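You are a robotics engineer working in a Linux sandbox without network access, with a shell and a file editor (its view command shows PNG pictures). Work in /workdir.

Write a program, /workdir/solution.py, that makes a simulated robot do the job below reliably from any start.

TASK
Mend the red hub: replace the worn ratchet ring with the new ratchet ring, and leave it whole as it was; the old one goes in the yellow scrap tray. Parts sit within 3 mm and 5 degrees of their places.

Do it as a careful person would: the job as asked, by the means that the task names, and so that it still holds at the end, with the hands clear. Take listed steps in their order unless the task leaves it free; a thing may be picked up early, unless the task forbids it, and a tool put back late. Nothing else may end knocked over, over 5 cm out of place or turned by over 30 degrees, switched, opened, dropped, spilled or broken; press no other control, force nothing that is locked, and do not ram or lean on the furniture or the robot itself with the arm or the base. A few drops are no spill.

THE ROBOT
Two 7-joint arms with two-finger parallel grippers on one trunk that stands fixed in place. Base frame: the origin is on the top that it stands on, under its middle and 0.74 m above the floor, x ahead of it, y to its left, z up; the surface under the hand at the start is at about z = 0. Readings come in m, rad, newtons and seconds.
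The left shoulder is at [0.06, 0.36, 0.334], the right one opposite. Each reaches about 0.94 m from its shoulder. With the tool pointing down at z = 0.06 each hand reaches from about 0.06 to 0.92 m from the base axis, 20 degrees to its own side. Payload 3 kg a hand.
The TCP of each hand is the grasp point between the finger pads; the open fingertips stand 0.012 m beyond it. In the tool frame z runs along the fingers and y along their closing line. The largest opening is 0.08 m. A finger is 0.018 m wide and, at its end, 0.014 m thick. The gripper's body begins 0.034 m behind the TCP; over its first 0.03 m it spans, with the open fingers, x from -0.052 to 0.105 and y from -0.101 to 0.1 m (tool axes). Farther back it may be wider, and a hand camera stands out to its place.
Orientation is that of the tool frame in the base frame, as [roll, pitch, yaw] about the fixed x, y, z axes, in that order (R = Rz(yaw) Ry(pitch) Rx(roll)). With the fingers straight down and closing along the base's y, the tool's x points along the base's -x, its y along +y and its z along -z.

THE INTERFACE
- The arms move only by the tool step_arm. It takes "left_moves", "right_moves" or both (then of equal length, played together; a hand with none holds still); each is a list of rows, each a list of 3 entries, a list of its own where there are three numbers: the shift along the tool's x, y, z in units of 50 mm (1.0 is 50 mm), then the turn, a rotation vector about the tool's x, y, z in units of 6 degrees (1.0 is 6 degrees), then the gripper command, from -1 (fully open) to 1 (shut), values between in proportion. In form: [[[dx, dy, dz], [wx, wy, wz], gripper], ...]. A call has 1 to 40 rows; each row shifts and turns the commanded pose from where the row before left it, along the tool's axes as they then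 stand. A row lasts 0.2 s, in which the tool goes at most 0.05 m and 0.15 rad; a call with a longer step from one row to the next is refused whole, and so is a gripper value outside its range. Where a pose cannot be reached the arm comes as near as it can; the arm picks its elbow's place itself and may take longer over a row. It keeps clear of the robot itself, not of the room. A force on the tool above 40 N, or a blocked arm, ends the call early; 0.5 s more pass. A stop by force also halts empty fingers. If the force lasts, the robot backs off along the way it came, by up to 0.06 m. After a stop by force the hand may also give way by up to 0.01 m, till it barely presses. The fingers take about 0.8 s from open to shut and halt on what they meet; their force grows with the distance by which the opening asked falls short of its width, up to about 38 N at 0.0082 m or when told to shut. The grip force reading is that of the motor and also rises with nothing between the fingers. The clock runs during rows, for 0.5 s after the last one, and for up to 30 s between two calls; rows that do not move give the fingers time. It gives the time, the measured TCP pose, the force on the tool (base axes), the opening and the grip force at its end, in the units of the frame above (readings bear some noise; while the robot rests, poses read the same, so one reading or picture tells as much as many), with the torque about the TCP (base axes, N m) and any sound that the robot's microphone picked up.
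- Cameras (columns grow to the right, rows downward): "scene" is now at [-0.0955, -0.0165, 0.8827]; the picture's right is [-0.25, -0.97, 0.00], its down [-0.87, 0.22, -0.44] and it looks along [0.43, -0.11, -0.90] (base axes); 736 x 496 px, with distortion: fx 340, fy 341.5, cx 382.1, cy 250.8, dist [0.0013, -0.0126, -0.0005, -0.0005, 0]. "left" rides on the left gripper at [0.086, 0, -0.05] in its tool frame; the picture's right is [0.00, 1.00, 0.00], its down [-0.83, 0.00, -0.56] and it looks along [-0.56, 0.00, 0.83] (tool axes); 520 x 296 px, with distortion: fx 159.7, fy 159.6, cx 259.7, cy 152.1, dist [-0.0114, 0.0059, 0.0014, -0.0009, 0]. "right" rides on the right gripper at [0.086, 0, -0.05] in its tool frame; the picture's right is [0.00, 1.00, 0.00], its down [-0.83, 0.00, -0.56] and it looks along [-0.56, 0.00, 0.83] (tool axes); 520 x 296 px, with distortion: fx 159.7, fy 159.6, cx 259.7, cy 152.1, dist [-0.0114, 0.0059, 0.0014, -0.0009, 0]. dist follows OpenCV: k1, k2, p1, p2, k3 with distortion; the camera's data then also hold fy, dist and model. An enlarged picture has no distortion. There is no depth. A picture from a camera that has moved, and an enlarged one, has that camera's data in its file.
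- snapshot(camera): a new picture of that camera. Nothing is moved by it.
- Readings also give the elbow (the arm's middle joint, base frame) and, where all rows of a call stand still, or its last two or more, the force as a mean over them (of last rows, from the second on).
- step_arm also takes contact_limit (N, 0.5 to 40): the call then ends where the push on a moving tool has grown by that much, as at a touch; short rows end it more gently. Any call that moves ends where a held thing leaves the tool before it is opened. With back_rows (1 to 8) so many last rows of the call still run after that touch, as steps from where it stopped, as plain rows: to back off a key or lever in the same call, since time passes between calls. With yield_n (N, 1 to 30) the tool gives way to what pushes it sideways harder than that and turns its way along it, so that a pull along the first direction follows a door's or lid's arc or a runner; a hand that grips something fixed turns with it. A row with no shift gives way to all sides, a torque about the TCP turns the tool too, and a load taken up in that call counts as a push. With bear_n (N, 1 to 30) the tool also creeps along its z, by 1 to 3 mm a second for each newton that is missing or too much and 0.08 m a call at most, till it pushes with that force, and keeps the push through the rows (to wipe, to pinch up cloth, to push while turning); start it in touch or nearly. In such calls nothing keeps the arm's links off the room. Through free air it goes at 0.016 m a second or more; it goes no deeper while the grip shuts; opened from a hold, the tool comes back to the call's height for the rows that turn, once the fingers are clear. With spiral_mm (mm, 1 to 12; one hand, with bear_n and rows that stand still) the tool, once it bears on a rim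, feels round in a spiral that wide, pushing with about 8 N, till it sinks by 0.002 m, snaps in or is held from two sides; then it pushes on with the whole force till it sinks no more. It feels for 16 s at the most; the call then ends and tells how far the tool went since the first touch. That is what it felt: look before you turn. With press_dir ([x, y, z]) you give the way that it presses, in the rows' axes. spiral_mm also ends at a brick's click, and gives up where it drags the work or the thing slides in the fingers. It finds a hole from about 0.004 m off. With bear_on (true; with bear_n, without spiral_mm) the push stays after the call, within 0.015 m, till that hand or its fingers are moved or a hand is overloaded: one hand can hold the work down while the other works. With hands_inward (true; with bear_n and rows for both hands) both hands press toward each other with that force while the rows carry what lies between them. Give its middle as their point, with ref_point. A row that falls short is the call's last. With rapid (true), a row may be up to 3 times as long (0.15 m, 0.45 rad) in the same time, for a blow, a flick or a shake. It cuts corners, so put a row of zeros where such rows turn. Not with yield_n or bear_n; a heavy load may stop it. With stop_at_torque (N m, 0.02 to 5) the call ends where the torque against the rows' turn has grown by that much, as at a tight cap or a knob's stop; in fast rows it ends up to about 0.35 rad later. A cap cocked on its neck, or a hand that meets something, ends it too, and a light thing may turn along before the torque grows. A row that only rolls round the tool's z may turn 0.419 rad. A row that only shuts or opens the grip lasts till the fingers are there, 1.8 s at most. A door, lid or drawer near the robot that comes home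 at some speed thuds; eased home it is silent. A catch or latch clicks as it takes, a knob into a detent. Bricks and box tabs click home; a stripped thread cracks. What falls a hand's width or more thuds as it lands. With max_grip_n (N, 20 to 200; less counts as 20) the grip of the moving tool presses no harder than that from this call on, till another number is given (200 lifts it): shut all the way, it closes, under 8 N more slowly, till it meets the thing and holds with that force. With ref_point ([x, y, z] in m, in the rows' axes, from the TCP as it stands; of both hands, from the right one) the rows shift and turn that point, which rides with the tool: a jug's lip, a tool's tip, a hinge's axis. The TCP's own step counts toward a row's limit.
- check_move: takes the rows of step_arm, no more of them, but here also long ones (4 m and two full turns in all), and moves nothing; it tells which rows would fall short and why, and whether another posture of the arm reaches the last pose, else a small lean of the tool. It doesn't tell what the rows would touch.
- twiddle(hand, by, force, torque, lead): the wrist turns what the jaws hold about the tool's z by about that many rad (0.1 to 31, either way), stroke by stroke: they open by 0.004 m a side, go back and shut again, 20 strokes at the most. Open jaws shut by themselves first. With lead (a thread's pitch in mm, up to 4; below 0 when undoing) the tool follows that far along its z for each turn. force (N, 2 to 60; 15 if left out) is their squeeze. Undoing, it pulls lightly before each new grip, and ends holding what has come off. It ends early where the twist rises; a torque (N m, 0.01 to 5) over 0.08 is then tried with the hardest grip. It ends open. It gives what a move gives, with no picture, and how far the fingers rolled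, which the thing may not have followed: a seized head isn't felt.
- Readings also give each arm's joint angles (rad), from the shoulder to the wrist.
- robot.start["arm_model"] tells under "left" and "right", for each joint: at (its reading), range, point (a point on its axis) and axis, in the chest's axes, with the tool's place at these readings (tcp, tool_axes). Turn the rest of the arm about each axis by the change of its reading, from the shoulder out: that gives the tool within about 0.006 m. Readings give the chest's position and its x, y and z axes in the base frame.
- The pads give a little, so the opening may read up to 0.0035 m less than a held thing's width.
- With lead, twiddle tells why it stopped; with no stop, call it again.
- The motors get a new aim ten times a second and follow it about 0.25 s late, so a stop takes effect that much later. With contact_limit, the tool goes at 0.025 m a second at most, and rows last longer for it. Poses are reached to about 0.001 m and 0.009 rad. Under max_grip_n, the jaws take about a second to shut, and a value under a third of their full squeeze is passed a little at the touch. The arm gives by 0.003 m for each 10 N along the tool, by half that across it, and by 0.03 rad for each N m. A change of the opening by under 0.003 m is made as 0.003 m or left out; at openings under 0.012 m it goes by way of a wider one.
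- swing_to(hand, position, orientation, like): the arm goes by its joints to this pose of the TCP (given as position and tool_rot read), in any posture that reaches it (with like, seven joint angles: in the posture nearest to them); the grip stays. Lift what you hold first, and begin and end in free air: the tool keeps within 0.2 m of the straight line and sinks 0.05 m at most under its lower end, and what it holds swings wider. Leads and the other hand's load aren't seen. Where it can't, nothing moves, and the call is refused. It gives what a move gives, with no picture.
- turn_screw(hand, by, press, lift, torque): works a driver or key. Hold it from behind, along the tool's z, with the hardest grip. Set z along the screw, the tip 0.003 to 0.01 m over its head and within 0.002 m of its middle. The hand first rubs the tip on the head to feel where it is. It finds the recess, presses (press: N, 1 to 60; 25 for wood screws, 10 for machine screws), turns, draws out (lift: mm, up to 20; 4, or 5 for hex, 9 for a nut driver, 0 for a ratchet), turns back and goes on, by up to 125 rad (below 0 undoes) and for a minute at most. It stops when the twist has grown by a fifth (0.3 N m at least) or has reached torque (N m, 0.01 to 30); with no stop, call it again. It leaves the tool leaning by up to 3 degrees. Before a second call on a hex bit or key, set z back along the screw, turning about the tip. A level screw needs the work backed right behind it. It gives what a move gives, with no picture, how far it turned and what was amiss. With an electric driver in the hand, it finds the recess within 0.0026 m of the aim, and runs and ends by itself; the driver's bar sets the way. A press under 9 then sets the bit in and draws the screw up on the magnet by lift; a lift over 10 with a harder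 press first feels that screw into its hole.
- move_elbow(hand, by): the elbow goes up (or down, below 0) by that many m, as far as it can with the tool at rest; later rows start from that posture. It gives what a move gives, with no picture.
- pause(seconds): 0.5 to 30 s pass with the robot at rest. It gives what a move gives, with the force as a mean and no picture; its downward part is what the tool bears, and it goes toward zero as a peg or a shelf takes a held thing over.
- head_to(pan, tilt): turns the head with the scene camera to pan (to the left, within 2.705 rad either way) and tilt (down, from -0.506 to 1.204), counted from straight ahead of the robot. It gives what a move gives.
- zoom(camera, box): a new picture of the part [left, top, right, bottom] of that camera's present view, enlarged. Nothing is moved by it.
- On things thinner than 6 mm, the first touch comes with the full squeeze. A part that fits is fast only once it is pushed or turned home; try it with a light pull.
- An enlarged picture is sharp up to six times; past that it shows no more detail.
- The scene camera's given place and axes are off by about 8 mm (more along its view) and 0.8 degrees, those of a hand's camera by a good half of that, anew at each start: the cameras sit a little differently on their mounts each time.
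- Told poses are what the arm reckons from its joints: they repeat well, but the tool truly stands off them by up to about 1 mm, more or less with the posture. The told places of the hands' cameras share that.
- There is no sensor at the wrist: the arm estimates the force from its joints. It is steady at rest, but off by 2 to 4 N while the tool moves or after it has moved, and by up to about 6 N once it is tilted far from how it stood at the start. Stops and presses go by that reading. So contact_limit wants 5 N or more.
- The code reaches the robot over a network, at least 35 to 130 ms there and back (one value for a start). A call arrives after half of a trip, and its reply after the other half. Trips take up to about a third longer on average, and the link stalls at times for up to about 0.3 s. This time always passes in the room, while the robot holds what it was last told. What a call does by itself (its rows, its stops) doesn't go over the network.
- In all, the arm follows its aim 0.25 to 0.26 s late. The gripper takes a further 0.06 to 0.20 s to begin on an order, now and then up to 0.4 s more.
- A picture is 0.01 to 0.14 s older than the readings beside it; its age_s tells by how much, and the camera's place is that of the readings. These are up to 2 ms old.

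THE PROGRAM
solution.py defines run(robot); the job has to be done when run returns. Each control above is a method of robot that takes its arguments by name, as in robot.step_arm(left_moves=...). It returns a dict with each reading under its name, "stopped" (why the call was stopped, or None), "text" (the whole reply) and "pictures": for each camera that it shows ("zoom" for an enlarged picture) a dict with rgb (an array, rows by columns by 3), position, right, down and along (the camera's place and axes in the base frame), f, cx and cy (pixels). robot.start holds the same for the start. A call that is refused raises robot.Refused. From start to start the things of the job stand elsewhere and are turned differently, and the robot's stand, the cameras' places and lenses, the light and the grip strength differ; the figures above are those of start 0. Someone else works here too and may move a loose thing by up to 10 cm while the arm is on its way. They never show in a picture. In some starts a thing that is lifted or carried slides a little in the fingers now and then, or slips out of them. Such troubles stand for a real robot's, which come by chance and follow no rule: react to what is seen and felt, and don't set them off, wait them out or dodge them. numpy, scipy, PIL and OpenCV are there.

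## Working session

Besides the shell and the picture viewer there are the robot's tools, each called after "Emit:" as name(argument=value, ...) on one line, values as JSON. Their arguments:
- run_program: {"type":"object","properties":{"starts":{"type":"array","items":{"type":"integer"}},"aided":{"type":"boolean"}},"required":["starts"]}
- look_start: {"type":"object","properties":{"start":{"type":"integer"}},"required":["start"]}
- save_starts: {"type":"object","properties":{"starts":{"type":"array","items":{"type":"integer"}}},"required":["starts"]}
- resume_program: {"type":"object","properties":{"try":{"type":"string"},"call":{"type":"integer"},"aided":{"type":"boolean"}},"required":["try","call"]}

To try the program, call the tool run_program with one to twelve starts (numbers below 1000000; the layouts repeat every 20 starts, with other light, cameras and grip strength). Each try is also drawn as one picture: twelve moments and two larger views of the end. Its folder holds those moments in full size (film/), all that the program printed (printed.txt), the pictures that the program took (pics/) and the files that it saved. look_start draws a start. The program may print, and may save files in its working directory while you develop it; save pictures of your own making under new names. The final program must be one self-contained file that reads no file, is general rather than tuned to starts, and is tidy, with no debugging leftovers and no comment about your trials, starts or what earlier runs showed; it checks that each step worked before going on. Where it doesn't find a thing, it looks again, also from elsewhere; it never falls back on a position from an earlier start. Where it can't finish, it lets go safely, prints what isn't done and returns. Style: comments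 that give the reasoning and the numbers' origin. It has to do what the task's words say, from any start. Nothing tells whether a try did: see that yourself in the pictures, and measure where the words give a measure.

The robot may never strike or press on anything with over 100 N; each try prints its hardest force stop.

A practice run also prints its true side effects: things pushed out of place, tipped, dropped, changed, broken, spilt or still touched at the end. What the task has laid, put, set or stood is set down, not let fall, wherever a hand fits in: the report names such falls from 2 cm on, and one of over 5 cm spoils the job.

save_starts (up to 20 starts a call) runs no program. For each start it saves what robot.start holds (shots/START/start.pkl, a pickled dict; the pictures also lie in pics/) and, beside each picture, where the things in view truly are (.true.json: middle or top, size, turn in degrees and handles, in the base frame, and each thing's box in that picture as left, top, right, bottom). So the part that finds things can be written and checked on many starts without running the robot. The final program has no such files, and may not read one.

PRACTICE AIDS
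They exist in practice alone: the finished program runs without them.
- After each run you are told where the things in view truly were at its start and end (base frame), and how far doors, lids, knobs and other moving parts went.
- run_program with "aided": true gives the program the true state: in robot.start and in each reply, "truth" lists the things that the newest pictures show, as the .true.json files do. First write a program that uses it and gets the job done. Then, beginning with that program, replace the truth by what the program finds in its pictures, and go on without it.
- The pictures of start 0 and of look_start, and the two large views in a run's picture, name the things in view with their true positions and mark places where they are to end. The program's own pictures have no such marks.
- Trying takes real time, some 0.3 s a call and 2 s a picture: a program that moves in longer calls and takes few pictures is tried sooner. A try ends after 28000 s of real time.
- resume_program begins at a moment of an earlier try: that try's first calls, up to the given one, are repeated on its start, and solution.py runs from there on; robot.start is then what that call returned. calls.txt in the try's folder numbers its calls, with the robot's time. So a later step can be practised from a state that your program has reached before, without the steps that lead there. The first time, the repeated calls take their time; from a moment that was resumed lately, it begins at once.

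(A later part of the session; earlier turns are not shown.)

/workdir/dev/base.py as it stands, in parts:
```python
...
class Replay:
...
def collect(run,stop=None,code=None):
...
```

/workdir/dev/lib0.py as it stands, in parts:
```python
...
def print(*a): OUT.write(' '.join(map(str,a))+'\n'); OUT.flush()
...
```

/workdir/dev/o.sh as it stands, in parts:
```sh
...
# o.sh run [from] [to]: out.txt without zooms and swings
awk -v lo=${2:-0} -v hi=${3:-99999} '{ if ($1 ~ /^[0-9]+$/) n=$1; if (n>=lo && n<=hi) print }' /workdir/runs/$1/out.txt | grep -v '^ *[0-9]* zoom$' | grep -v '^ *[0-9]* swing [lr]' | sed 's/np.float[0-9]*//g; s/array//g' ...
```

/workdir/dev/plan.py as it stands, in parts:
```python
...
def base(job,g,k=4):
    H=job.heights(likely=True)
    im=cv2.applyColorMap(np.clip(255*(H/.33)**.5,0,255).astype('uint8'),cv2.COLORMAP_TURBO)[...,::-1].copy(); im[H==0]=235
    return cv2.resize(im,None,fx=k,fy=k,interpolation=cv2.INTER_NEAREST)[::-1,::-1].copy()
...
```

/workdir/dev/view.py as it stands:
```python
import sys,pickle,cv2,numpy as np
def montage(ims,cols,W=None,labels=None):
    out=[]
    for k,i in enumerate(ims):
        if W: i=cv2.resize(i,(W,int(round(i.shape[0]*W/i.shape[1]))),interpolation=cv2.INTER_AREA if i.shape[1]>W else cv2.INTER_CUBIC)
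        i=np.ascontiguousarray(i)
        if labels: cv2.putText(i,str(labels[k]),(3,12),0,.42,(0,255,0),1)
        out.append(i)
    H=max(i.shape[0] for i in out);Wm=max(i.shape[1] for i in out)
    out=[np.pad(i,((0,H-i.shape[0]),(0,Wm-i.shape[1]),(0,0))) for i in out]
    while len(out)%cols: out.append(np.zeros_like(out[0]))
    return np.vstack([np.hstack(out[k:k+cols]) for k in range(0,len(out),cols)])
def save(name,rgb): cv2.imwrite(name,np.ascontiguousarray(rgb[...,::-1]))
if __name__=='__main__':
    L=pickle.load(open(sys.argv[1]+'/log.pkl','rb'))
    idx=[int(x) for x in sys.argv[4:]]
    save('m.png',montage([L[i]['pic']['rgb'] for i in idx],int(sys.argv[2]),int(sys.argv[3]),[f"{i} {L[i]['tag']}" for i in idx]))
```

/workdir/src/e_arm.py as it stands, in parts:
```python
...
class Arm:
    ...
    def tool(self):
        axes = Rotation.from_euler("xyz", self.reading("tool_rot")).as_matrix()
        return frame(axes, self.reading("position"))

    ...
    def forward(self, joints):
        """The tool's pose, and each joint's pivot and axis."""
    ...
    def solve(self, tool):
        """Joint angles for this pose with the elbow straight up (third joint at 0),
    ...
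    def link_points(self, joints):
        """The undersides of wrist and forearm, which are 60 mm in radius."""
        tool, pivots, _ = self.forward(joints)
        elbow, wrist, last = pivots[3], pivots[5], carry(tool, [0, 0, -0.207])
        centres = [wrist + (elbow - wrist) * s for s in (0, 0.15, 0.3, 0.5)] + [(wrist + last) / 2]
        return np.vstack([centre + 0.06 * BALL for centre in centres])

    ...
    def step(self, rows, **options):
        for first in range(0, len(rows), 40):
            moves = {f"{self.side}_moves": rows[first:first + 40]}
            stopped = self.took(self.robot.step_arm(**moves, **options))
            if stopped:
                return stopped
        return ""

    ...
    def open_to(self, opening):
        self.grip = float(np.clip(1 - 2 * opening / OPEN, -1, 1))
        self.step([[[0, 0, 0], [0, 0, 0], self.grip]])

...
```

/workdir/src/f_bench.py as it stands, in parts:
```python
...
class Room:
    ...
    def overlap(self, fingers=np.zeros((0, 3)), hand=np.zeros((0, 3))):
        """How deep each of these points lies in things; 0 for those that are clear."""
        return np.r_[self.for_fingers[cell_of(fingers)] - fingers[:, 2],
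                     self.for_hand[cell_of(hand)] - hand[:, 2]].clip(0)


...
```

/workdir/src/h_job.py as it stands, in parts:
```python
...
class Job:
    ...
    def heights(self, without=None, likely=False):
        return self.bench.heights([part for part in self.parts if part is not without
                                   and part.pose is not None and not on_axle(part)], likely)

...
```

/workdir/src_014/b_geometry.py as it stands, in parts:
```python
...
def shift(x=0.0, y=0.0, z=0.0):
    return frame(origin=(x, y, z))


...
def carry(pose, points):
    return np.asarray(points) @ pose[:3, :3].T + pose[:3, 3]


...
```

```bash
cd /workdir && cat src/c_edges.py src/d_parts.py; cat dev/rec.py dev/drop.py dev/base.py dev/build.py dev/ed.py
```

```text
# ---------------------------------------------------------------- seeing
# Things are measured by laying the edges of their shapes over a picture. The
# hub and all its parts are round, so one kind of shape serves for all of them.

class Shape:
    """A solid of revolution about z, given by its sections as (radius, z) in mm.
    Every corner of a section is a circular edge, and so is a change of colour."""

    CELL = 0.2 * MM

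    def __init__(self, *sections):
        self.sections = [np.array(s, float) * MM for s in sections]
        corners = np.vstack(self.sections)
        self.radius = corners[:, 0].max()
        self.low, self.high = corners[:, 1].min(), corners[:, 1].max()
        solid = np.zeros(self._cell(self.radius, self.high)[::-1] + 4, np.uint8)
        for section in self.sections:
            cv2.fillPoly(solid, [self._cell(*section.T).T.astype(np.int32)], 1)
        # Worn down by two cells, or every edge would be hidden by its own face.
        self.solid = cv2.erode(solid, np.ones((5, 5), np.uint8)) > 0

    def _cell(self, radius, z):
        return np.rint(np.array([radius, z - self.low + 3 * self.CELL]) / self.CELL).astype(int)

    def hides(self, points, eye):
        ray = eye - points
        ray /= norm(ray, axis=1, keepdims=True)
        steps = np.linspace(0.1, 1, 60) ** 2 * np.hypot(2 * self.radius, self.high - self.low)
        way = points[:, None] + steps[:, None] * ray[:, None]
        col, row = self._cell(np.hypot(way[..., 0], way[..., 1]), way[..., 2])
        rows, cols = self.solid.shape
        return self.solid[np.clip(row, 0, rows - 1), np.clip(col, 0, cols - 1)].any(1)

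    def edges(self, eye, step=1.5 * MM):
        """Points and tangents of the circles and outlines that show from eye."""
        points, tangents = [], []
        for section in self.sections:
            for (r, z), (dr, dz) in zip(section, np.roll(section, -1, 0) - section):
                angle = np.linspace(0, 2 * np.pi, int(2 * np.pi * r / step), endpoint=False)
                points.append(np.c_[r * np.cos(angle), r * np.sin(angle), z + 0 * angle])
                tangents.append(np.c_[-np.sin(angle), np.cos(angle), 0 * angle])
                if dz < 2 * step:
                    continue
                graze = (r + dr / dz * (eye[2] - z)) / np.hypot(*eye[:2])
                for side in (-1, 1) if abs(graze) < 1 else ():
                    angle = np.arctan2(eye[1], eye[0]) + side * np.arccos(graze)
                    way = np.array([dr * np.cos(angle), dr * np.sin(angle), dz])
                    share = np.arange(step / 2, dz, step)[:, None] / dz
                    points.append([r * np.cos(angle), r * np.sin(angle), z] + share * way)
                    tangents.append(way / norm(way) + 0 * share)
        points, tangents = np.vstack(points), np.vstack(tangents)
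        seen = ~self.hides(points, eye)
        return points[seen], tangents[seen]

    def skin(self, eye):
        """Points in the middle of the faces that show from eye."""
        middles = np.vstack([(s + np.roll(s, 1, 0)) / 2 for s in self.sections])
        points = np.vstack([ring_of(*middle) for middle in middles])
        return points[~self.hides(points, eye)]


class View:
    """An enlarged (so undistorted) picture with its camera's pose."""

    def __init__(self, picture, camera, tool=None):
        self.rgb, self.focal = picture["rgb"], picture["f"]
        self.middle = np.array([picture["cx"], picture["cy"]])
        self.size = np.array(self.rgb.shape[1::-1])
        self.camera, self.tool = camera, tool
        self.grey = None                # the bench's colour in this camera
        # The root evens out the contrast between dark and bright things.
        self.smooth = cv2.GaussianBlur(np.sqrt(self.rgb.astype(np.float32) / 255), (0, 0), 1.0)
        gx, gy = (cv2.Sobel(self.smooth, cv2.CV_32F, *d, scale=1 / 8) for d in ((1, 0), (0, 1)))
        # Edge direction as a doubled angle, so that light-dark equals dark-light.
        field = np.dstack([(gx * gx - gy * gy).mean(2), (2 * gx * gy).mean(2)])
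        self.slope = np.sqrt((gx * gx + gy * gy).mean(2))
        self.grain = float(np.percentile(self.slope, 25))
        self.fields = {0: field / (self.slope[..., None] ** 2 + (4 * self.grain) ** 2)}

    def pixels(self, points):
        """Where points given in the camera's own frame show."""
        return self.middle + self.focal * points[..., :2] / np.maximum(points[..., 2:], MM)

    def project(self, points):
        return self.pixels(carry(inv(self.camera), points))

    def on_level(self, pixels, z):
        """The points at height z that show at these pixels."""
        flat = (np.asarray(pixels, float) - self.middle) / self.focal
        ray = np.append(flat, np.ones_like(flat[..., :1]), -1) @ self.camera[:3, :3].T
        eye = self.camera[:3, 3]
        return eye + ray * (z - eye[2]) / np.minimum(ray[..., 2:], -1e-3)

    def holds(self, pixels, border=2):
        return ((pixels >= border) & (pixels < self.size - border)).all(-1)

    def trace(self, pose, points, tangents):
        """Pixels and unit normals of edges, their pose given in the camera's frame."""
        pixels = self.pixels(carry(pose, points))
        way = self.pixels(carry(pose, points + 0.1 * MM * tangents)) - pixels
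        return pixels, way[:, ::-1] * [1, -1] / (norm(way, axis=1, keepdims=True) + 1e-9)

    def agreement(self, pose, points, tangents, moves=np.zeros((1, 3)), blur=0):
        """How well the picture's edges run along these (0 for chance, 1 at best),
        for each of the moves, which are shifts in the camera's frame."""
        normals = self.trace(pose, points, tangents)[1]
        doubled = np.c_[normals[:, 0] ** 2 - normals[:, 1] ** 2, 2 * normals.prod(1)]
        if blur not in self.fields:
            self.fields[blur] = cv2.GaussianBlur(self.fields[0], (0, 0), blur)
        field = self.fields[blur]
        points = carry(pose, points).astype(np.float32)
        batches = np.array_split(moves.astype(np.float32), len(moves) // 5000 + 1)
        return np.concatenate([
            (sample(field, self.pixels(points + batch[:, None])) * doubled).sum(2).mean(1)
            for batch in batches])

    def offsets(self, pixels, normals, reach):
        """How far along its normal the nearest good edge lies from each pixel,
        and a weight from 0 to 1 for how clear that edge is."""
        steps = span(reach + 1, 0.5)
        line = sample(self.smooth, pixels[:, None] + steps[:, None] * normals[:, None])
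        slope = np.sqrt(((line[:, 2:] - line[:, :-2]) ** 2).mean(2))
        left, mid, right = slope[:, :-2], slope[:, 1:-1], slope[:, 2:]
        clear = mid ** 2 / (mid ** 2 + (5 * self.grain) ** 2) * (mid >= left) * (mid > right)
        steps = steps[2:-2]
        best = (clear * mid ** 0.3 * np.exp(-(steps / reach) ** 2)).argmax(1)
        a, b, c, weight = (v[np.arange(len(best)), best] for v in (left, mid, right, clear))
        peak = steps[best] + 0.25 * (c - a) / np.maximum(2 * b - a - c, 1e-6) * (weight > 0)
        return peak, weight * self.holds(pixels, reach + 1)


def sample(image, pixels):
    return cv2.remap(image, pixels.astype(np.float32), None, cv2.INTER_LINEAR)


def fit(model, start, spread, reaches=(6, 4, 3, 2, 2, 1.5), prior=None):
    """Refine the numbers of a model until its edges lie on those of the pictures.

    model(numbers) lists (view, pose in that camera's frame, points, tangents).
    Each number is drawn to its prior value, within about its spread."""
    numbers, spread = np.array(start, float), np.array(spread, float)
    prior = numbers.copy() if prior is None else prior
    for reach in reaches:
        edges = model(numbers)
        traced = [view.trace(*rest) for view, *rest in edges]
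        found = [edge[0].offsets(*t, reach) for edge, t in zip(edges, traced)]
        pixels, normals, miss, weight = map(np.concatenate, (*zip(*traced), *zip(*found)))
        slopes = []
        for change in np.diag(spread) * 0.01:
            moved = [v.pixels(carry(pose, p)) for v, pose, p, _ in model(numbers + change)]
            slopes.append(((np.vstack(moved) - pixels) * normals).sum(1) / 0.01)
        slopes, step = np.array(slopes), np.zeros(len(numbers))
        for _ in range(4):
            # Cauchy weights let stray edges go; 0.3 because neighbours err alike.
            trust = 0.3 * weight / (1 + ((miss - step @ slopes) / (0.4 * reach)) ** 2)
            step = np.linalg.solve(slopes * trust @ slopes.T + np.eye(len(step)),
                                   slopes @ (trust * miss) + (prior - numbers) / spread)
        numbers += step * spread
    return numbers


# ---------------------------------------------------------------- the things
# Sizes in mm, measured in close-ups. The hub's heights count from the bench,
# a part's from its own underside.

HUB = Shape([(0, 105), (29, 105), (29, 108), (21.2, 108), (21.2, 117), (20, 118),
             (15.2, 118), (15.2, 119), (9.5, 119), (9.5, 131.5), (7.5, 134.5),
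             (7.5, 168), (6.1, 170), (0, 170)])
RING = Shape([(10.3, -0.3), (14.8, 0.5), (15, 8.6), (9.9, 8.8)])
SPRING = Shape([(11.8, -0.3), (12.6, 0.5), (12.6, 6.3), (11.3, 6.6)])
BODY = Shape([(16, 0), (19.9, -0.5), (19.9, 3.3), (16.8, 3.1), (17.5, 38.4), (15.6, 40.5),
              (13.4, 40), (9.2, 40), (7.8, 39.5), (7.8, 17), (16, 17)])
CAP = Shape([(7.8, 0), (11.1, 0), (11.1, 11), (9.5, 12), (9.6, 16), (5.9, 16), (5.9, 10), (7.8, 10)])

AXLE_TOP = HUB.high
PLATE_TOP = 8 * MM                      # of the blue plate under the hub's clamp
TRAY_FLOOR, TRAY_RIM = 4 * MM, 30 * MM


class Part:
    """One loose part of the hub, and what is known of its whereabouts."""

    def __init__(self, name, shape, colour, width, height, wall, seat, hold, topples, least):
        self.name, self.shape, self.colour = name, shape, colour
        self.width, self.height = width * MM, height * MM
        self.wall = np.array(wall) * MM     # between these heights it has that width
        self.seat = seat * MM           # height of its underside on the hub
        self.hold = hold * MM           # height of the TCP over its underside in a grip
        self.topples = topples * DEG    # leaning less than this, it falls back on its foot
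        self.least = least              # on the axle, other edges agree with it less than this
        self.middle = shift(z=self.height / 2)
        self.pose = None                # None while nobody knows where it is
        self.where = "hub"              # "hub" (seated), "axle", "bench", "tray" or "hand"
        self.in_hand = None             # its pose in the tool's frame
        self.tilt = 0.0                 # the hand's tilt for setting it down from this grip
        self.square = True              # it was gripped standing, so it can be held plumb
        self.searches = 0
        self.relayed = False            # it was left on the bench for the other arm

    def corners(self):
        """Points round its outer edges, in its own frame."""
        section = self.shape.sections[0]
        outer = section[section[:, 0] > 0.8 * self.shape.radius]
        outer[:, 1] = np.interp(outer[:, 1], [self.shape.low, self.shape.high], [0, self.height])
        return np.vstack([ring_of(radius + 0.4 * MM, z) for radius, z in outer])

    def rested(self, pose, level):
        """The same pose, raised or lowered till the part touches this level."""
        return shift(z=level - carry(pose, self.corners())[:, 2].min()) @ pose


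def on_axle(part):
    return part.where in ("hub", "axle")


def make_parts():
    """The fingertips stand 12 mm beyond the TCP. The holds keep them 1.3 to 3 mm
    over whatever a part rests on, and above the body's wide foot. A part topples
    at atan(radius of its foot / height of its middle)."""
    return (Part("end cap", CAP, "silver", 22, 16, (0, 10), 160, 15, 52, 0.56),
            Part("freehub body", BODY, "black", 35, 40, (16, 34), 120, 24, 42, 0.5),
            Part("spring", SPRING, "silver", 26, 7, (0, 7), 129, 13.3, 72, 0.56),
            Part("worn ring", RING, "brown", 30, 9, (0, 9), 120, 14.5, 72, 0.38),
            Part("new ring", RING, "gold", 30, 9, (0, 9), 120, 14.5, 72, 0.38))


def coloured(view, colour):
    """1 where the picture has this colour, judged against the grey of the bench."""
    red, green, blue = np.moveaxis((view.smooth ** 2 + 0.01) / view.grey, 2, 0)
    warm, cool = red / green, blue / green
    glare = view.smooth[..., 0] > 0.98      # there a yellow metal comes out pale
    return {
        "red": warm > 2.0,
        "blue": blue > 1.35 * red,
        "gold": (cool < 0.62) & (warm > 0.95) & (warm < 1.6) & (green > 0.2) | glare & (cool < 0.85),
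        "brown": (warm > 1.2) & (warm < 2.2) & (cool < 1.0) & (cool > 0.55) & (green < 0.6),
        "black": np.maximum(red, green) < 0.27,
        "silver": (abs(warm - 1) < 0.2) & (abs(cool - 1) < 0.25) & (green > 0.2),
    }[colour].astype(np.float32)


def edges_seen(shape, pose, view, hub, step=1.5 * MM):
    """The edges of a shape at this pose that the view shows, the hub hiding some."""
    eye = view.camera[:3, 3]
    points, tangents = shape.edges(carry(inv(pose), eye), step)
    if hub is None or norm(pose[:2, 3] - hub[:2, 3]) > 0.03:
        return points, tangents
    seen = ~HUB.hides(carry(inv(hub) @ pose, points), carry(inv(hub), eye))
    return points[seen], tangents[seen]


def seek(shape, views, guesses, moves, spread, hub=None, costs=None, blur=0.5 * MM, tries=1):
    """Try each guess at a shape's pose with each of the moves, refine the best
    few, and return the best pose with its agreement. spread holds how far that may
    shift along x, y, z and tip; costs what is taken off for each guess and move."""
    found = []
    for number, guess in enumerate(guesses):
        score = -costs[number] if costs is not None else 0
        for view in views:
            pose = inv(view.camera) @ guess
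            edges = edges_seen(shape, guess, view, hub, max(1.5 * MM, 2.5 * blur))
            pixels = round(blur * view.focal / max(pose[2, 3], 0.05), 0)
            score = score + view.agreement(pose, *edges, moves @ view.camera[:3, :3], pixels) / len(views)
        found.append((score.max(), shift(*moves[score.argmax()]) @ guess))
    found.sort(key=lambda pair: -pair[0])
    return max((refined(shape, views, pose, spread, hub) for _, pose in found[:tries]),
               key=lambda pair: pair[1])


def refined(shape, views, pose, spread, hub):
    middle = shift(z=(shape.low + shape.high) / 2)
    edges = [edges_seen(shape, pose, view, hub) for view in views]

    def moved(numbers):
        return shift(*numbers[:3]) @ pose @ middle @ turn(*numbers[3:]) @ inv(middle)

    def model(numbers):
        return [(view, inv(view.camera) @ moved(numbers), *e) for view, e in zip(views, edges)]

    numbers = fit(model, np.zeros(5), [*spread, spread[3]], reaches=(4, 3, 2, 2))
    return moved(numbers), np.mean([view.agreement(*rest) for view, *rest in model(numbers)])


def shows(part, pose, agreement, views, hub=None, least=0.3):
    """Whether this really is the part: its edges agree and it has its colour. Half of
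    a shiny part may mirror its surroundings, so a third of it in colour will do."""
    shares = []
    for view in views:
        eye = view.camera[:3, 3]
        skin = carry(pose, part.shape.skin(carry(inv(pose), eye)))
        if hub is not None:
            skin = skin[~HUB.hides(carry(inv(hub), skin), carry(inv(hub), eye))]
        if len(skin):
            shares.append(sample(coloured(view, part.colour), view.project(skin)[None]).mean())
    dbg('   shows', part.name, agreement, np.mean(shares), pose[:3, 3], lean(pose) / DEG)  #D
    return agreement > least and len(shares) > 0 and np.mean(shares) > 0.3


# ---- dev only
import pickle as _pk, builtins as _b, traceback as _tb, time as _tm
_OUT=open('out.txt','w')
def dbg(*a):
    _OUT.write(' '.join(np.array2string(x,precision=4,suppress_small=True) if isinstance(x,np.ndarray) else (f'{x:.4g}' if isinstance(x,(float,np.floating)) else str(x)) for x in a)+'\n'); _OUT.flush()
def print(*a): dbg('##',*a); _b.print(*a)
class Rec:
    def __init__(s,r): s._r=r; s.start=r.start; s.Refused=r.Refused; s.log=[('start',{},r.start)]
    def __getattr__(s,n):
        def f(**k):
            try: out=getattr(s._r,n)(**k)
            except s._r.Refused as e:
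                s.log.append((n,k,str(e))); dbg(' ',len(s.log)-1,n,'REFUSED',str(e)[:200]); raise
            s.log.append((n,k,out))
            if n in('step_arm','swing_to'):
                side=k.get('hand') or ('left' if 'left_moves' in k else 'right')
                ex=[l for l in out['text'].split('\n') if l.startswith('heard') or 'out of reach' in l]
                dbg(' ',len(s.log)-1,n[:5],side[0],out['time'],out[side+'_position'],out[side+'_force'],out[side+'_opening'],np.round(out[side+'_joint angles'],2).tolist()[:3],(out['stopped'] or '')[:70],*[e[:90] for e in ex])
            elif n=='check_move' and 'short: row' in out['text']: dbg(' ',len(s.log)-1,out['text'][:200])
            elif n=='zoom': dbg(' ',len(s.log)-1,'zoom')
            return out
        return f
_run=run
def run(robot):
    r=Rec(robot); t=_tm.process_time()
    try: _run(r)
    except Exception: dbg(_tb.format_exc()); raise
    finally: dbg('## cpu',_tm.process_time()-t,'calls',len(r.log)); _pk.dump(r.log,open('log.pkl','wb'))

# ---- dev only
import random as _r
_r.seed()
_JOB=[]; _init=Job.__init__
def _i(s,r): _init(s,r); _JOB.append(s)
Job.__init__=_i
_swing=Arm.swing; _DROPS={}
def _sw(s,j):
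    ok=_swing(s,j); p=_JOB[0].held()
    if p and p.name not in _DROPS and _r.random()<DROP_P.get(p.name,0) and not _JOB[0].over_axle():
        _DROPS[p.name]=1; dbg('## DROP',p.name,s.tool[:3,3]); s.open_to(s.opening+.008); s.step([[[0,0,0],[0,0,0],s.grip]]*2); s.open_to(0)
        raise Trouble("the part slipped out of the fingers")
    return ok
Arm.swing=_sw
DROP_P={'end cap':.5,'freehub body':.5,'spring':.5,'worn ring':.3,'new ring':.7}
import pickle,sys,glob
sys.path.insert(0,'/workdir/dev')
import cv2, numpy as np
from numpy.linalg import inv,norm
from scipy.spatial.transform import Rotation
from view import montage,save
np.set_printoptions(precision=2,suppress=True,linewidth=170)
MM=1e-3
for f in ('b_geometry','c_edges'): exec(open(f'/workdir/src/{f}.py').read())
def campose(p): 
    R=np.array([p['right'],p['down'],p['along']]).T
    return frame(Rotation.from_matrix(R).as_matrix(),p['position'])
def load(run):
    L=pickle.load(open(f'/workdir/runs/{run}/log.pkl','rb'))
    for e in L:
        e['tool']=frame(e['R'],e['p']); e['view']=View(e['pic'],campose(e['pic']),e['tool'])
    return L
def draw(view,terms,k=2,gamma=.6,crop=None,col=(0,255,0)):
    im=cv2.resize((255*(view.rgb/255.)**gamma).astype('uint8'),None,fx=k,fy=k,interpolation=cv2.INTER_CUBIC)
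    allp=[]
    for pose,P in terms:
        px=(view.pixels(carry(pose,P))+.5)*k-.5; allp.append(px)
        for u,v in px:
            if 0<=u<im.shape[1]-1 and 0<=v<im.shape[0]-1: im[int(v):int(v)+2,int(u):int(u)+2]=col
    if crop:
        allp=np.vstack(allp);c=(allp.min(0)+allp.max(0))/2;w,h=crop
        l=int(np.clip(c[0]-w/2,0,max(0,im.shape[1]-w)));t=int(np.clip(c[1]-h/2,0,max(0,im.shape[0]-h)))
        im=im[t:t+h,l:l+w]
    return im
RUNS=['007_start%d'%s for s in (1,2,3,5,8,10,11,17)]
def unit(v): return np.array(v,float)/norm(v)
def nominal(L):
    e=L[0]; m=inv(e['tool'])@e['view'].camera; return m
def line(a,b,n):
    a,b=np.array(a,float),np.array(b,float); return np.linspace(a,b,n)*MM,np.tile(unit(b-a),(n,1))
def circle(r,z,n=60,c=(0,0),a0=0,a1=2*np.pi):
    a=np.linspace(a0,a1,n,endpoint=False); return np.c_[c[0]+r*np.cos(a),c[1]+r*np.sin(a),z+0*a]*MM,np.c_[-np.sin(a),np.cos(a),0*a]
def cat(ls): return np.vstack([l[0] for l in ls]),np.vstack([l[1] for l in ls])
def padedges(op,g):
    h=op*500; za,zb,yc,yc2,xa=g; out=[]
    for s in(-1,1):
        out+=[line((xa,s*(h+2),za),(xa,s*(h+9),za),12),line((-8.75,s*(h+1.5),zb),(-8.75,s*(h+6),zb),8),line((8.75,s*(h+yc2),-4),(8.75,s*(h+yc),9),16)]
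    return cat(out)
NAMES=dict(cap='axle end cap',body='black freehub body',spring='ratchet spring',worn='worn ratchet ring',new='new ratchet ring')
def loadcal():
    C=pickle.load(open('/workdir/dev/cal.pkl','rb'));D={}
    for r in RUNS:
        D[r]=load(r)
        for e in D[r]: e['view'].camera=e['tool']@C[r][0]; e['hub']=C[r][1]; e['run']=r; e['mount']=C[r][0]
    return [e for r in RUNS for e in D[r]]
def src(*names):
    for f in names: exec(open(glob.glob(f'/workdir/src/{f}_*.py')[0]).read(),globals())
def rlog(run): return pickle.load(open(f'/workdir/runs/{run}/log.pkl','rb'))
def zooms(run): return {i:o['pictures']['zoom'] for i,(n,k,o) in enumerate(rlog(run)) if n=='zoom'}
class Replay:
    class Refused(Exception): pass
    class End(BaseException): pass
    def __init__(s,run,stop=None): s.log=rlog(run); s.start=s.log[0][2]; s.i=0; s.stop=stop or len(s.log)-1
    def __getattr__(s,n):
        def f(**k):
            if s.i>=s.stop: raise s.End('end')
            s.i+=1; m,_,out=s.log[s.i]
            if m!=n: raise s.End(f'diverged at {s.i}: {m} vs {n}')
            if isinstance(out,str): raise s.Refused(out)
            return out
        return f
def collect(run,stop=None,code=None):
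    "replay a run with its own code; every call of shows is recorded"
    g={'dbg':lambda *a:None,'print':lambda *a:None}
    s=open(code or f'/workdir/runs/{run}/solution.py').read().split('# ---- dev only')[0]; exec(s,g)
    rec=[]; old=g['shows']; r=Replay(run,stop); job=g['Job'](r)
    def shows(part,pose,agreement,views,*a,**k):
        ok=old(part,pose,agreement,views,*a,**k)
        rec.append(dict(run=run,i=r.i,name=part.name,pose=pose,ag=agreement,ok=ok,by=sys._getframe(1).f_code.co_name,hub=job.bench.hub.copy(),pred=part.in_hand,
            views=[(dict(rgb=v.rgb,f=v.focal,cx=v.middle[0],cy=v.middle[1]),v.camera,v.tool,v.grey) for v in views]))
        return ok
    g['shows']=shows
    try: job.mend()
    except (Replay.End,g['Stuck']) as e: pass
    for e in rec: e['axle']=job.bench.hub
    return rec,job,g
def mk(t):
    v=View(t[0],t[1],t[2]); v.grey=t[3]; return v
# build.py [final | extra dev files...]; lines ending in '#D' are dev-only
import sys,glob
src=''.join(open(f).read() for f in sorted(glob.glob('/workdir/src/*.py')))
if sys.argv[1:]==['final']:
    src=''.join(l for l in src.splitlines(True) if not l.rstrip().endswith('#D'))
else:
    src+=''.join('\n'+open(f).read() for f in sys.argv[1:])+open('/workdir/dev/rec.py').read()
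compile(src,'solution.py','exec'); open('/workdir/solution.py','w').write(src)
print(len(src.splitlines()),'lines')
def sub(f,a,b):
    import glob
    f=glob.glob(f'/workdir/src/{f}_*.py')[0]; s=open(f).read()
    assert s.count(a)==1,(f,s.count(a),a[:60]); open(f,'w').write(s.replace(a,b))
def cut(f,a,z,b):
    "replace from a up to (not including) z"
    import glob
    f=glob.glob(f'/workdir/src/{f}_*.py')[0]; s=open(f).read()
    assert s.count(a)==1,(f,s.count(a),a[:60]); i=s.index(a); j=s.index(z,i+len(a)) if z else len(s)
    open(f,'w').write(s[:i]+b+s[j:])
```

```bash
cd /workdir && for r in 17 12 19; do echo "=== $r"; grep -v '^ *[0-9]* zoom$' runs/016_start$r/out.txt | sed 's/np.float[0-9]*//g; s/array//g' | cut -c1-170 | tail -32; done
```

```text
=== 17
  97 step_ l 111.5 [0.3095, -0.2646, 0.225] [-0.4, -1.5, -0.4] 0.0212 [1.15, 0.48, 0.05] 
  98 swing l 112.7 [0.4109, -0.1832, 0.2259] [2.1, -3.9, 0.4] 0.0212 [0.99, 0.4, 0.01] 
## DROP end cap [ 0.4109 -0.1832  0.2259]
  99 step_ l 114.2 [0.411, -0.1837, 0.2254] [2.0, -3.9, -0.3] 0.0292 [0.99, 0.4, 0.01]  heard: thud
  100 step_ l 115.3 [0.4111, -0.1837, 0.2254] [1.7, -3.9, -0.2] 0.0292 [0.99, 0.4, 0.01] 
  101 step_ l 116.3 [0.4111, -0.1837, 0.2254] [2.0, -3.9, -0.1] 0 [0.99, 0.4, 0.01] 
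## the part slipped out of the fingers
  103 step_ l 121.2 [0.4111, -0.1837, 0.2254] [2.0, -4.1, -0.3] 0.034 [0.99, 0.4, 0.01] 
  104 step_ l 123 [0.4106, -0.1834, 0.2701] [-0.8, -1.2, 1.0] 0.034 [0.98, 0.35, 0.02] 
## looking for the end cap
  105 swing l 124.9 [0.3104, -0.2645, 0.2708] [1.2, -0.3, -1.5] 0.034 [1.17, 0.43, 0.02] 
  107 step_ l 127 [0.3091, -0.2659, 0.2194] [1.7, -1.9, 0.3] 0.034 [1.17, 0.49, 0.02] 
   seat end cap [-1.4107 -1.6463 -0.9356]
   shows end cap 0.2321 0.5277 [ 0.3087 -0.2667  0.1592] 0.6959
  109 swing l 129.6 [0.3101, -0.2654, 0.2196] [0.5, -0.9, -0.8] 0.034 [1.16, 0.49, 0.04] 
   shows end cap 0.4272 0.3804 [ 0.3077 -0.263   0.159 ] 9.509
  111 step_ l 132.3 [0.3102, -0.2644, 0.406] [2.2, -1.7, 0.0] 0.034 [1.14, 0.37, 0.06] 
  112 swing l 133.6 [0.2913, -0.2211, 0.4101] [1.2, -1.0, -0.4] 0.034 [1.13, 0.24, 0.04] 
  113 swing l 134.9 [0.2679, -0.1753, 0.4098] [1.7, -2.1, 1.4] 0.034 [1.12, 0.1, 0.02] 
  114 swing l 136.2 [0.2427, -0.13, 0.4056] [2.2, -0.1, -1.1] 0.034 [1.09, -0.04, 0.02] 
  119 swing l 138.1 [0.3183, -0.1448, 0.4132] [0.0, -1.1, 3.1] 0.034 [1.03, 0.12, -0.02] 
  120 swing l 139.3 [0.3956, -0.1449, 0.4129] [0.6, -0.5, -2.0] 0.034 [0.89, 0.28, 0.01] 
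  121 swing l 140.5 [0.4729, -0.1295, 0.4055] [0.6, -2.4, 0.1] 0.034 [0.81, 0.43, -0.02] 
  126 swing l 142.9 [0.4238, -0.1974, 0.4071] [-0.4, -0.3, -0.3] 0.034 [0.89, 0.52, 0.03] 
  127 swing l 143.9 [0.3621, -0.2592, 0.4056] [0.7, -0.5, 1.3] 0.034 [0.99, 0.6, 0.07] 
  132 swing l 147.8 [0.3686, -0.2857, 0.3976] [-1.1, 0.0, -0.3] 0.034 [1.05, 0.57, 0.05] 
  133 swing l 150.3 [0.3692, -0.313, 0.3979] [-3.8, -0.7, 0.6] 0.034 [1.1, 0.54, 0.07] 
  134 swing l 152.8 [0.3594, -0.3427, 0.4064] [0.0, -1.7, 1.9] 0.034 [1.15, 0.52, 0.06] 
likely end cap [(([-0.076, -0.344]), (0.72389495)), (([-0.052,  0.292]), (0.47244588)), (([0.008, 0.344]), (0.38986912)), (([0.376, 0.424]), (0.38213944)), (([0.544, 0.53
## Not done: the left arm cannot get out of the way.
  139 step_ l 160.2 [0.3592, -0.3429, 0.4511] [0.6, -1.5, 0.6] 0.034 [0.92, 0.57, 0.42] 
## cpu 14.15 calls 140
=== 12
   down worn ring left [ 0.4156 -0.26    0.0201] [0. 0.]
  342 step_ l 417.1 [0.3089, -0.1139, 0.3139] [-0.8, -0.8, -1.1] 0.0286 [1.0, -0.02, 0.08] 
  343 swing l 418.3 [0.347, -0.1703, 0.323] [0.2, 0.4, -1.8] 0.0286 [1.0, 0.17, 0.08] 
## DROP worn ring [ 0.347  -0.1703  0.323 ]
  344 step_ l 419.8 [0.3469, -0.1701, 0.3229] [0.4, 0.1, -1.8] 0.0366 [1.0, 0.17, 0.08]  heard: thud
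  345 step_ l 420.9 [0.3469, -0.1701, 0.3229] [0.4, 0.1, -1.7] 0.0366 [1.0, 0.17, 0.08] 
  346 step_ l 422.1 [0.3469, -0.1701, 0.3229] [0.4, 0.0, -1.8] 0 [1.0, 0.17, 0.08] 
## the part slipped out of the fingers
  348 step_ l 427.3 [0.3469, -0.1701, 0.3229] [0.4, 0.1, -1.7] 0.0418 [1.0, 0.17, 0.08] 
  349 step_ l 429.2 [0.3464, -0.1699, 0.3681] [1.1, -0.7, -1.3] 0.0418 [0.99, 0.14, 0.09] 
## looking for the worn ring
  350 swing l 430.4 [0.3098, -0.1145, 0.3677] [0.8, -0.1, -0.8] 0.0418 [0.98, -0.06, 0.1] 
  352 step_ l 432.4 [0.3104, -0.1157, 0.2199] [0.7, 0.8, -1.5] 0.0418 [0.97, 0.12, 0.12] 
   seat worn ring [-0.3642 -0.1404 -0.1736]
   shows worn ring 0.5159 0.242 [ 0.3098 -0.1152  0.1199] 0.1304
  354 swing l 435.1 [0.3102, -0.115, 0.2196] [-0.3, -1.0, 0.8] 0.0418 [0.99, 0.12, 0.09] 
   shows worn ring 0.6248 0.1981 [ 0.3102 -0.1153  0.1187] 15.27
  356 step_ l 438.2 [0.3098, -0.1148, 0.4062] [-0.6, -0.7, -0.8] 0.0418 [0.96, -0.08, 0.12] 
  357 swing l 439.7 [0.2795, -0.0415, 0.4095] [0.9, -0.6, 0.0] 0.0418 [1.01, -0.26, 0.0] 
  358 swing l 441.2 [0.2378, 0.0235, 0.4058] [1.8, 0.1, -1.1] 0.0418 [0.92, -0.45, 0.03] 
  363 swing l 443.2 [0.311, 0.0101, 0.4156] [0.4, -0.7, -0.1] 0.0418 [0.82, -0.28, 0.02] 
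  364 swing l 444.5 [0.3888, 0.0092, 0.4152] [-0.7, -1.1, -1.0] 0.0418 [0.77, -0.11, -0.03] 
  365 swing l 445.8 [0.4686, 0.0225, 0.4063] [-1.2, 0.0, 0.4] 0.0418 [0.7, 0.06, -0.08] 
  370 swing l 447.9 [0.3581, -0.1084, 0.4062] [1.3, -3.1, 0.0] 0.0418 [0.85, 0.1, 0.07] 
  375 swing l 449.9 [0.4036, -0.1522, 0.4077] [-0.4, -1.0, -2.8] 0.0418 [0.85, 0.23, 0.05] 
  376 swing l 451.2 [0.4486, -0.1903, 0.406] [0.5, 0.5, 0.5] 0.0418 [0.86, 0.35, 0.02] 
  381 swing l 453.1 [0.3435, -0.2229, 0.4053] [-1.1, -0.7, -1.3] 0.0418 [1.0, 0.3, 0.03] 
  382 swing l 454.4 [0.2382, -0.2378, 0.4063] [2.2, -1.0, -2.4] 0.0418 [1.16, 0.27, 0.04] 
likely worn ring [(([ 0.308, -0.796]), (0.07797733)), (([ 0.276, -0.164]), (0.06918912)), (([ 0.392, -0.308]), (0.06734512)), (([ 0.28 , -0.072]), (0.06289329)), (([ 0.54
## Not done: the left arm cannot get out of the way.
  387 step_ l 461.1 [0.2387, -0.2372, 0.4511] [0.5, -0.5, -2.2] 0.0418 [1.15, 0.28, 0.04] 
## cpu 32.05 calls 388
=== 19
  371 step_ l 419.7 [0.2106, -0.0799, 0.1391] [0.0, -1.4, -0.1] 0.0419 [1.11, 0.11, 0.13] 
  372 step_ l 420.9 [0.2106, -0.0798, 0.1392] [-0.1, -1.5, -0.2] 0.0799 [1.11, 0.11, 0.13] 
  374 step_ l 422.4 [0.2106, -0.0794, 0.2202] [-2.3, -1.2, -0.5] 0.0799 [1.1, -0.08, 0.14] 
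  375 swing l 425.2 [0.2324, -0.09, 0.2207] [-2.2, -0.7, 0.2] 0.0799 [1.09, -0.04, 0.11] 
  376 swing l 428 [0.2552, -0.0996, 0.2205] [-1.4, -0.4, 0.6] 0.0799 [1.05, 0.02, 0.12] 
  377 swing l 430.8 [0.2797, -0.1081, 0.2197] [-1.7, -0.5, -0.9] 0.0799 [0.97, 0.06, 0.16] 
  379 step_ l 432.2 [0.2796, -0.1093, 0.1403] [-0.6, -1.0, -0.6] 0.0799 [0.96, 0.23, 0.17] 
  380 step_ l 433 [0.2795, -0.1092, 0.1406] [-0.5, -1.1, -0.5] 0.0799 [0.96, 0.23, 0.17] 
   identify 2 0.3929 0.03789 0.7513 0.4163
   shows worn ring 0.7513 0.9579 [ 0.2554 -0.0669  0.0101] 0.4163
   in tray 0
   grip worn ring left [ 0.2552 -0.0671  0.0271] [30. 30.]
  383 step_ l 436 [0.279, -0.1088, 0.2122] [-0.6, 0.3, -1.6] 0.0799 [0.94, 0.08, 0.2] 
  384 swing l 438.3 [0.2568, -0.087, 0.2056] [-0.5, -1.8, -0.2] 0.0799 [1.19, 0.08, 0.02] 
  385 swing l 440.6 [0.2548, -0.067, 0.2121] [-0.1, 0.0, -1.5] 0.0799 [1.26, 0.09, 0.04] 
  387 step_ l 441.9 [0.2553, -0.0677, 0.1528] [-2.5, -2.1, -1.3] 0.0799 [1.24, 0.2, 0.04] 
  389 step_ l 443.1 [0.2552, -0.0676, 0.1528] [-2.4, -2.1, -1.3] 0.0419 [1.24, 0.2, 0.04] 
  390 step_ l 447.8 [0.2552, -0.0677, 0.1167] [-0.5, -1.5, 0.2] 0.0419 [1.24, 0.28, 0.03] stopped in row 21 (left hand): the force on the tool changed by as muc
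  391 step_ l 450.4 [0.2552, -0.0673, 0.1612] [-1.1, -0.4, -2.5] 0.0419 [1.23, 0.18, 0.05] 
   grip worn ring left [ 0.2546 -0.0656  0.0267] [ 28. -28.]
  392 step_ l 451.6 [0.2552, -0.0669, 0.2209] [-1.1, 0.9, -1.6] 0.0419 [1.22, 0.06, 0.07] 
  393 swing l 453.4 [0.2594, -0.0606, 0.2181] [0.5, -0.3, -1.7] 0.0419 [1.15, 0.11, 0.09] 
  394 swing l 455.2 [0.2582, -0.0605, 0.2178] [-1.1, -1.4, -0.8] 0.0419 [1.17, 0.15, 0.02] 
  395 swing l 457 [0.2546, -0.0657, 0.2208] [0.0, 0.8, -2.7] 0.0419 [1.06, 0.19, 0.07] 
  397 step_ l 458.2 [0.2546, -0.0658, 0.1539] [0.6, -1.3, -1.9] 0.0419 [1.05, 0.3, 0.08] 
  399 step_ l 459.1 [0.2545, -0.0657, 0.1537] [0.5, -1.2, -2.0] 0.0419 [1.05, 0.3, 0.08] 
  400 step_ l 463.7 [0.2548, -0.0651, 0.1165] [2.2, -1.1, 0.7] 0.0419 [1.08, 0.37, 0.05] stopped in row 20 (left hand): the force on the tool changed by as muc
  401 step_ l 466.1 [0.2542, -0.0646, 0.1611] [1.2, -0.9, -2.7] 0.0419 [1.07, 0.28, 0.06] 
   grip worn ring right [ 0.2546 -0.0656  0.0267] [ 28. -28.]
## Not done: the left arm cannot get out of the way.
  402 step_ l 469.8 [0.2548, -0.0648, 0.2067] [0.2, -2.1, -1.6] 0.0419 [1.06, 0.2, 0.08] 
## cpu 31.22 calls 403
```

```bash
cd /workdir && cat > /tmp/a.py <<'E'
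import sys; sys.path.insert(0,'/workdir/dev')
from base import *
ims=[]
for run in ('016_start17','016_start12','016_start19'):
    rec,job,g=collect(run)
    arm=job.arm; h=job.heights()
    print(run,arm.side,arm.tool[:3,3],arm.parked[:3,3],job.wall,job.bench.hub[:3,3])
    room=job.room(arm,h,g['TIGHT'])
    for nm,pose in (('tool',arm.tool),('park',arm.parked)):
        j=arm.solve(pose); print(nm,j)
        if j is None: continue
        hand=np.vstack([carry(pose,g['HAND']),arm.link_points(j)])
        o=room.overlap(hand=hand); print('  overlap',o.max(),hand[o.argmax()], room.overlap(carry(pose,g['finger_points'](.04))-[0,0,.02]).max())
    im=cv2.applyColorMap((h/.33*255).astype('uint8'),cv2.COLORMAP_JET)[::-1,::-1,::-1]
    ims.append(cv2.resize(im,None,fx=2,fy=2,interpolation=cv2.INTER_NEAREST))
save(np.vstack(ims),'/workdir/m.png') if 0 else cv2.imwrite('/workdir/m.png',np.vstack(ims)[...,::-1])
E
python3 /tmp/a.py
```

```text
016_start17 left [ 0.41 -0.18  0.23] [0.09 0.78 0.48] 0.6901251407085951 [ 0.31 -0.27  0.  ]
tool [1.   0.4  0.   1.8  0.   0.94 1.  ]
  overlap 0.0 [ 0.43 -0.28  0.33] 0.0
park [-1.5  -0.44  0.    2.14 -0.    1.44  0.  ]
  overlap 0.0 [0.19 0.79 0.58] 0.0
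016_start12 left [ 0.29 -0.05  0.23] [0.09 0.78 0.48] 0.6901584986072598 [ 0.31 -0.12  0.  ]
tool [ 1.06 -0.07  0.    2.45 -0.    0.76  0.8 ]
  overlap 0.0 [ 0.28 -0.16  0.33] 0.0
park [-1.5  -0.44  0.    2.14  0.    1.44 -0.  ]
  overlap 0.0 [0.19 0.79 0.58] 0.0
016_start19 left [0.33 0.1  0.23] [0.09 0.78 0.48] 0.6399741368463774 [ 0.26 -0.01  0.  ]
tool [ 0.78 -0.37  0.    2.76 -0.01  0.75  1.04]
  overlap 0.0 [0.37 0.01 0.33] 0.0
park [-1.5  -0.44  0.    2.14  0.    1.44 -0.  ]
  overlap 0.0 [0.19 0.79 0.58] 0.0
```

```bash
cd /workdir && python3 - <<'E'
s=open('dev/base.py').read()
s=s.replace("""    g['shows']=shows
""","""    g['shows']=shows
    L=open(f'/workdir/runs/{run}/out.txt').read().split('\\n'); drops={int(L[i-1].split()[0]) for i,l in enumerate(L) if l.startswith('## DROP')}
    sw=g['Arm'].swing
    def swing(a,j):
        ok=sw(a,j)
        if r.i in drops:
            a.open_to(a.opening+.008); a.step([[[0,0,0],[0,0,0],a.grip]]*2); a.open_to(0); raise g['Trouble']('slipped')
        return ok
    g['Arm'].swing=swing
""").replace("except (Replay.End,g['Stuck']) as e: pass","except (Replay.End,g['Stuck']) as e: print('replay ends at',r.i,e)")
open('dev/base.py','w').write(s)
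E
python3 /tmp/a.py
```

```text
replay ends at 138 the left arm cannot get out of the way
016_start17 left [ 0.36 -0.34  0.41] [0.09 0.78 0.48] 0.6901251407085951 [ 0.31 -0.27  0.  ]
tool [ 1.19  0.51  0.    1.24 -0.14  1.09 -2.69]
  overlap 0.0 [ 0.39 -0.23  0.5 ] 0.0
park [-1.5  -0.44  0.    2.14 -0.    1.44  0.  ]
  overlap 0.0 [0.19 0.79 0.58] 0.0
replay ends at 386 the left arm cannot get out of the way
016_start12 left [ 0.24 -0.24  0.41] [0.09 0.78 0.48] 0.6901584986072598 [ 0.31 -0.12  0.  ]
tool [1.19 0.27 0.   1.52 0.29 1.47 1.15]
  overlap 0.0 [ 0.29 -0.34  0.5 ] 0.0
park [-1.5  -0.44  0.    2.14  0.    1.44 -0.  ]
  overlap 0.0 [0.19 0.79 0.58] 0.0
replay ends at 401 the left arm cannot get out of the way
016_start19 left [ 0.25 -0.06  0.16] [0.09 0.78 0.48] 0.6399741368463774 [ 0.26 -0.01  0.  ]
tool [ 1.13  0.28  0.    2.13  0.04  1.22 -3.08]
  overlap 0.0 [ 0.36 -0.04  0.26] 0.0
park [-1.5  -0.44  0.    2.14  0.    1.44 -0.  ]
  overlap 0.0 [0.19 0.79 0.58] 0.0
```

```bash
cd /workdir && cat >> /tmp/a.py <<'E'
for run in ('016_start17','016_start12','016_start19'):
    rec,job,g=collect(run)
    arm=job.arm; h=job.heights(); room=job.room(arm,h,g['TIGHT'])
    for z in (.48,.52,.55):
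        a=arm.solve(shift(z=z-arm.tool[2,3])@arm.tool); b=arm.solve(shift(z=z-.48)@arm.parked)
        print(z,a,b)
        if a is None or b is None: continue
        for j in np.linspace(a,b,40):
            t=arm.forward(j)[0]; hand=np.vstack([carry(t,g['HAND']),arm.link_points(j)]); o=room.overlap(hand=hand)
            f=carry(t,g['finger_points'](.04))-[0,0,.02]; of=room.overlap(f)
            if o.any() or of.any(): print('   ',t[:3,3],o.max(),hand[o.argmax()],of.max()); break
E
python3 /tmp/a.py | tail -22
```

```text
  overlap 0.0 [ 0.36 -0.04  0.26] 0.0
park [-1.5  -0.44  0.    2.14  0.    1.44 -0.  ]
  overlap 0.0 [0.19 0.79 0.58] 0.0
replay ends at 138 the left arm cannot get out of the way
0.48 [ 1.2   0.56  0.    0.98 -0.13  1.31 -2.72] [-1.5  -0.44  0.    2.14 -0.    1.44  0.  ]
    [ 0.61 -0.09  0.5 ] 1.4395274161318161 [ 0.68 -0.06  0.56] 0.0
0.52 None [-1.5  -0.42  0.    2.02 -0.    1.54  0.  ]
0.55 None [-1.5  -0.4   0.    1.93 -0.    1.62  0.  ]
replay ends at 386 the left arm cannot get out of the way
0.48 [1.18 0.29 0.   1.3  0.29 1.66 1.19] [-1.5  -0.44  0.    2.14  0.    1.44 -0.  ]
    [0.59 0.2  0.5 ] 1.3783059986926607 [0.68 0.16 0.63] 0.0
0.52 [1.18 0.33 0.   1.14 0.3  1.78 1.23] [-1.5  -0.42  0.    2.02  0.    1.54 -0.  ]
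    [0.59 0.2  0.54] 1.3485037095041743 [0.68 0.15 0.66] 0.0
0.55 [1.17 0.4  0.   0.96 0.3  1.89 1.26] [-1.5  -0.4   0.    1.93  0.    1.62 -0.  ]
    [0.6  0.2  0.57] 1.3276367332184027 [0.68 0.15 0.68] 0.0
replay ends at 401 the left arm cannot get out of the way
0.48 [ 1.12  0.04  0.    1.59  0.04  1.99 -3.06] [-1.5  -0.44  0.    2.14  0.    1.44 -0.  ]
    [0.5  0.24 0.48] 1.4084603852874702 [0.63 0.19 0.6 ] 0.0
0.52 [ 1.12  0.07  0.    1.45  0.04  2.1  -3.05] [-1.5  -0.42  0.    2.02  0.    1.54 -0.  ]
    [0.5  0.24 0.52] 1.3681160101941425 [0.63 0.19 0.64] 0.0
0.55 [ 1.12  0.1   0.    1.33  0.04  2.19 -3.05] [-1.5  -0.4   0.    1.93  0.    1.62 -0.  ]
    [0.5  0.24 0.55] 1.3379761677154889 [0.63 0.19 0.67] 0.0
```

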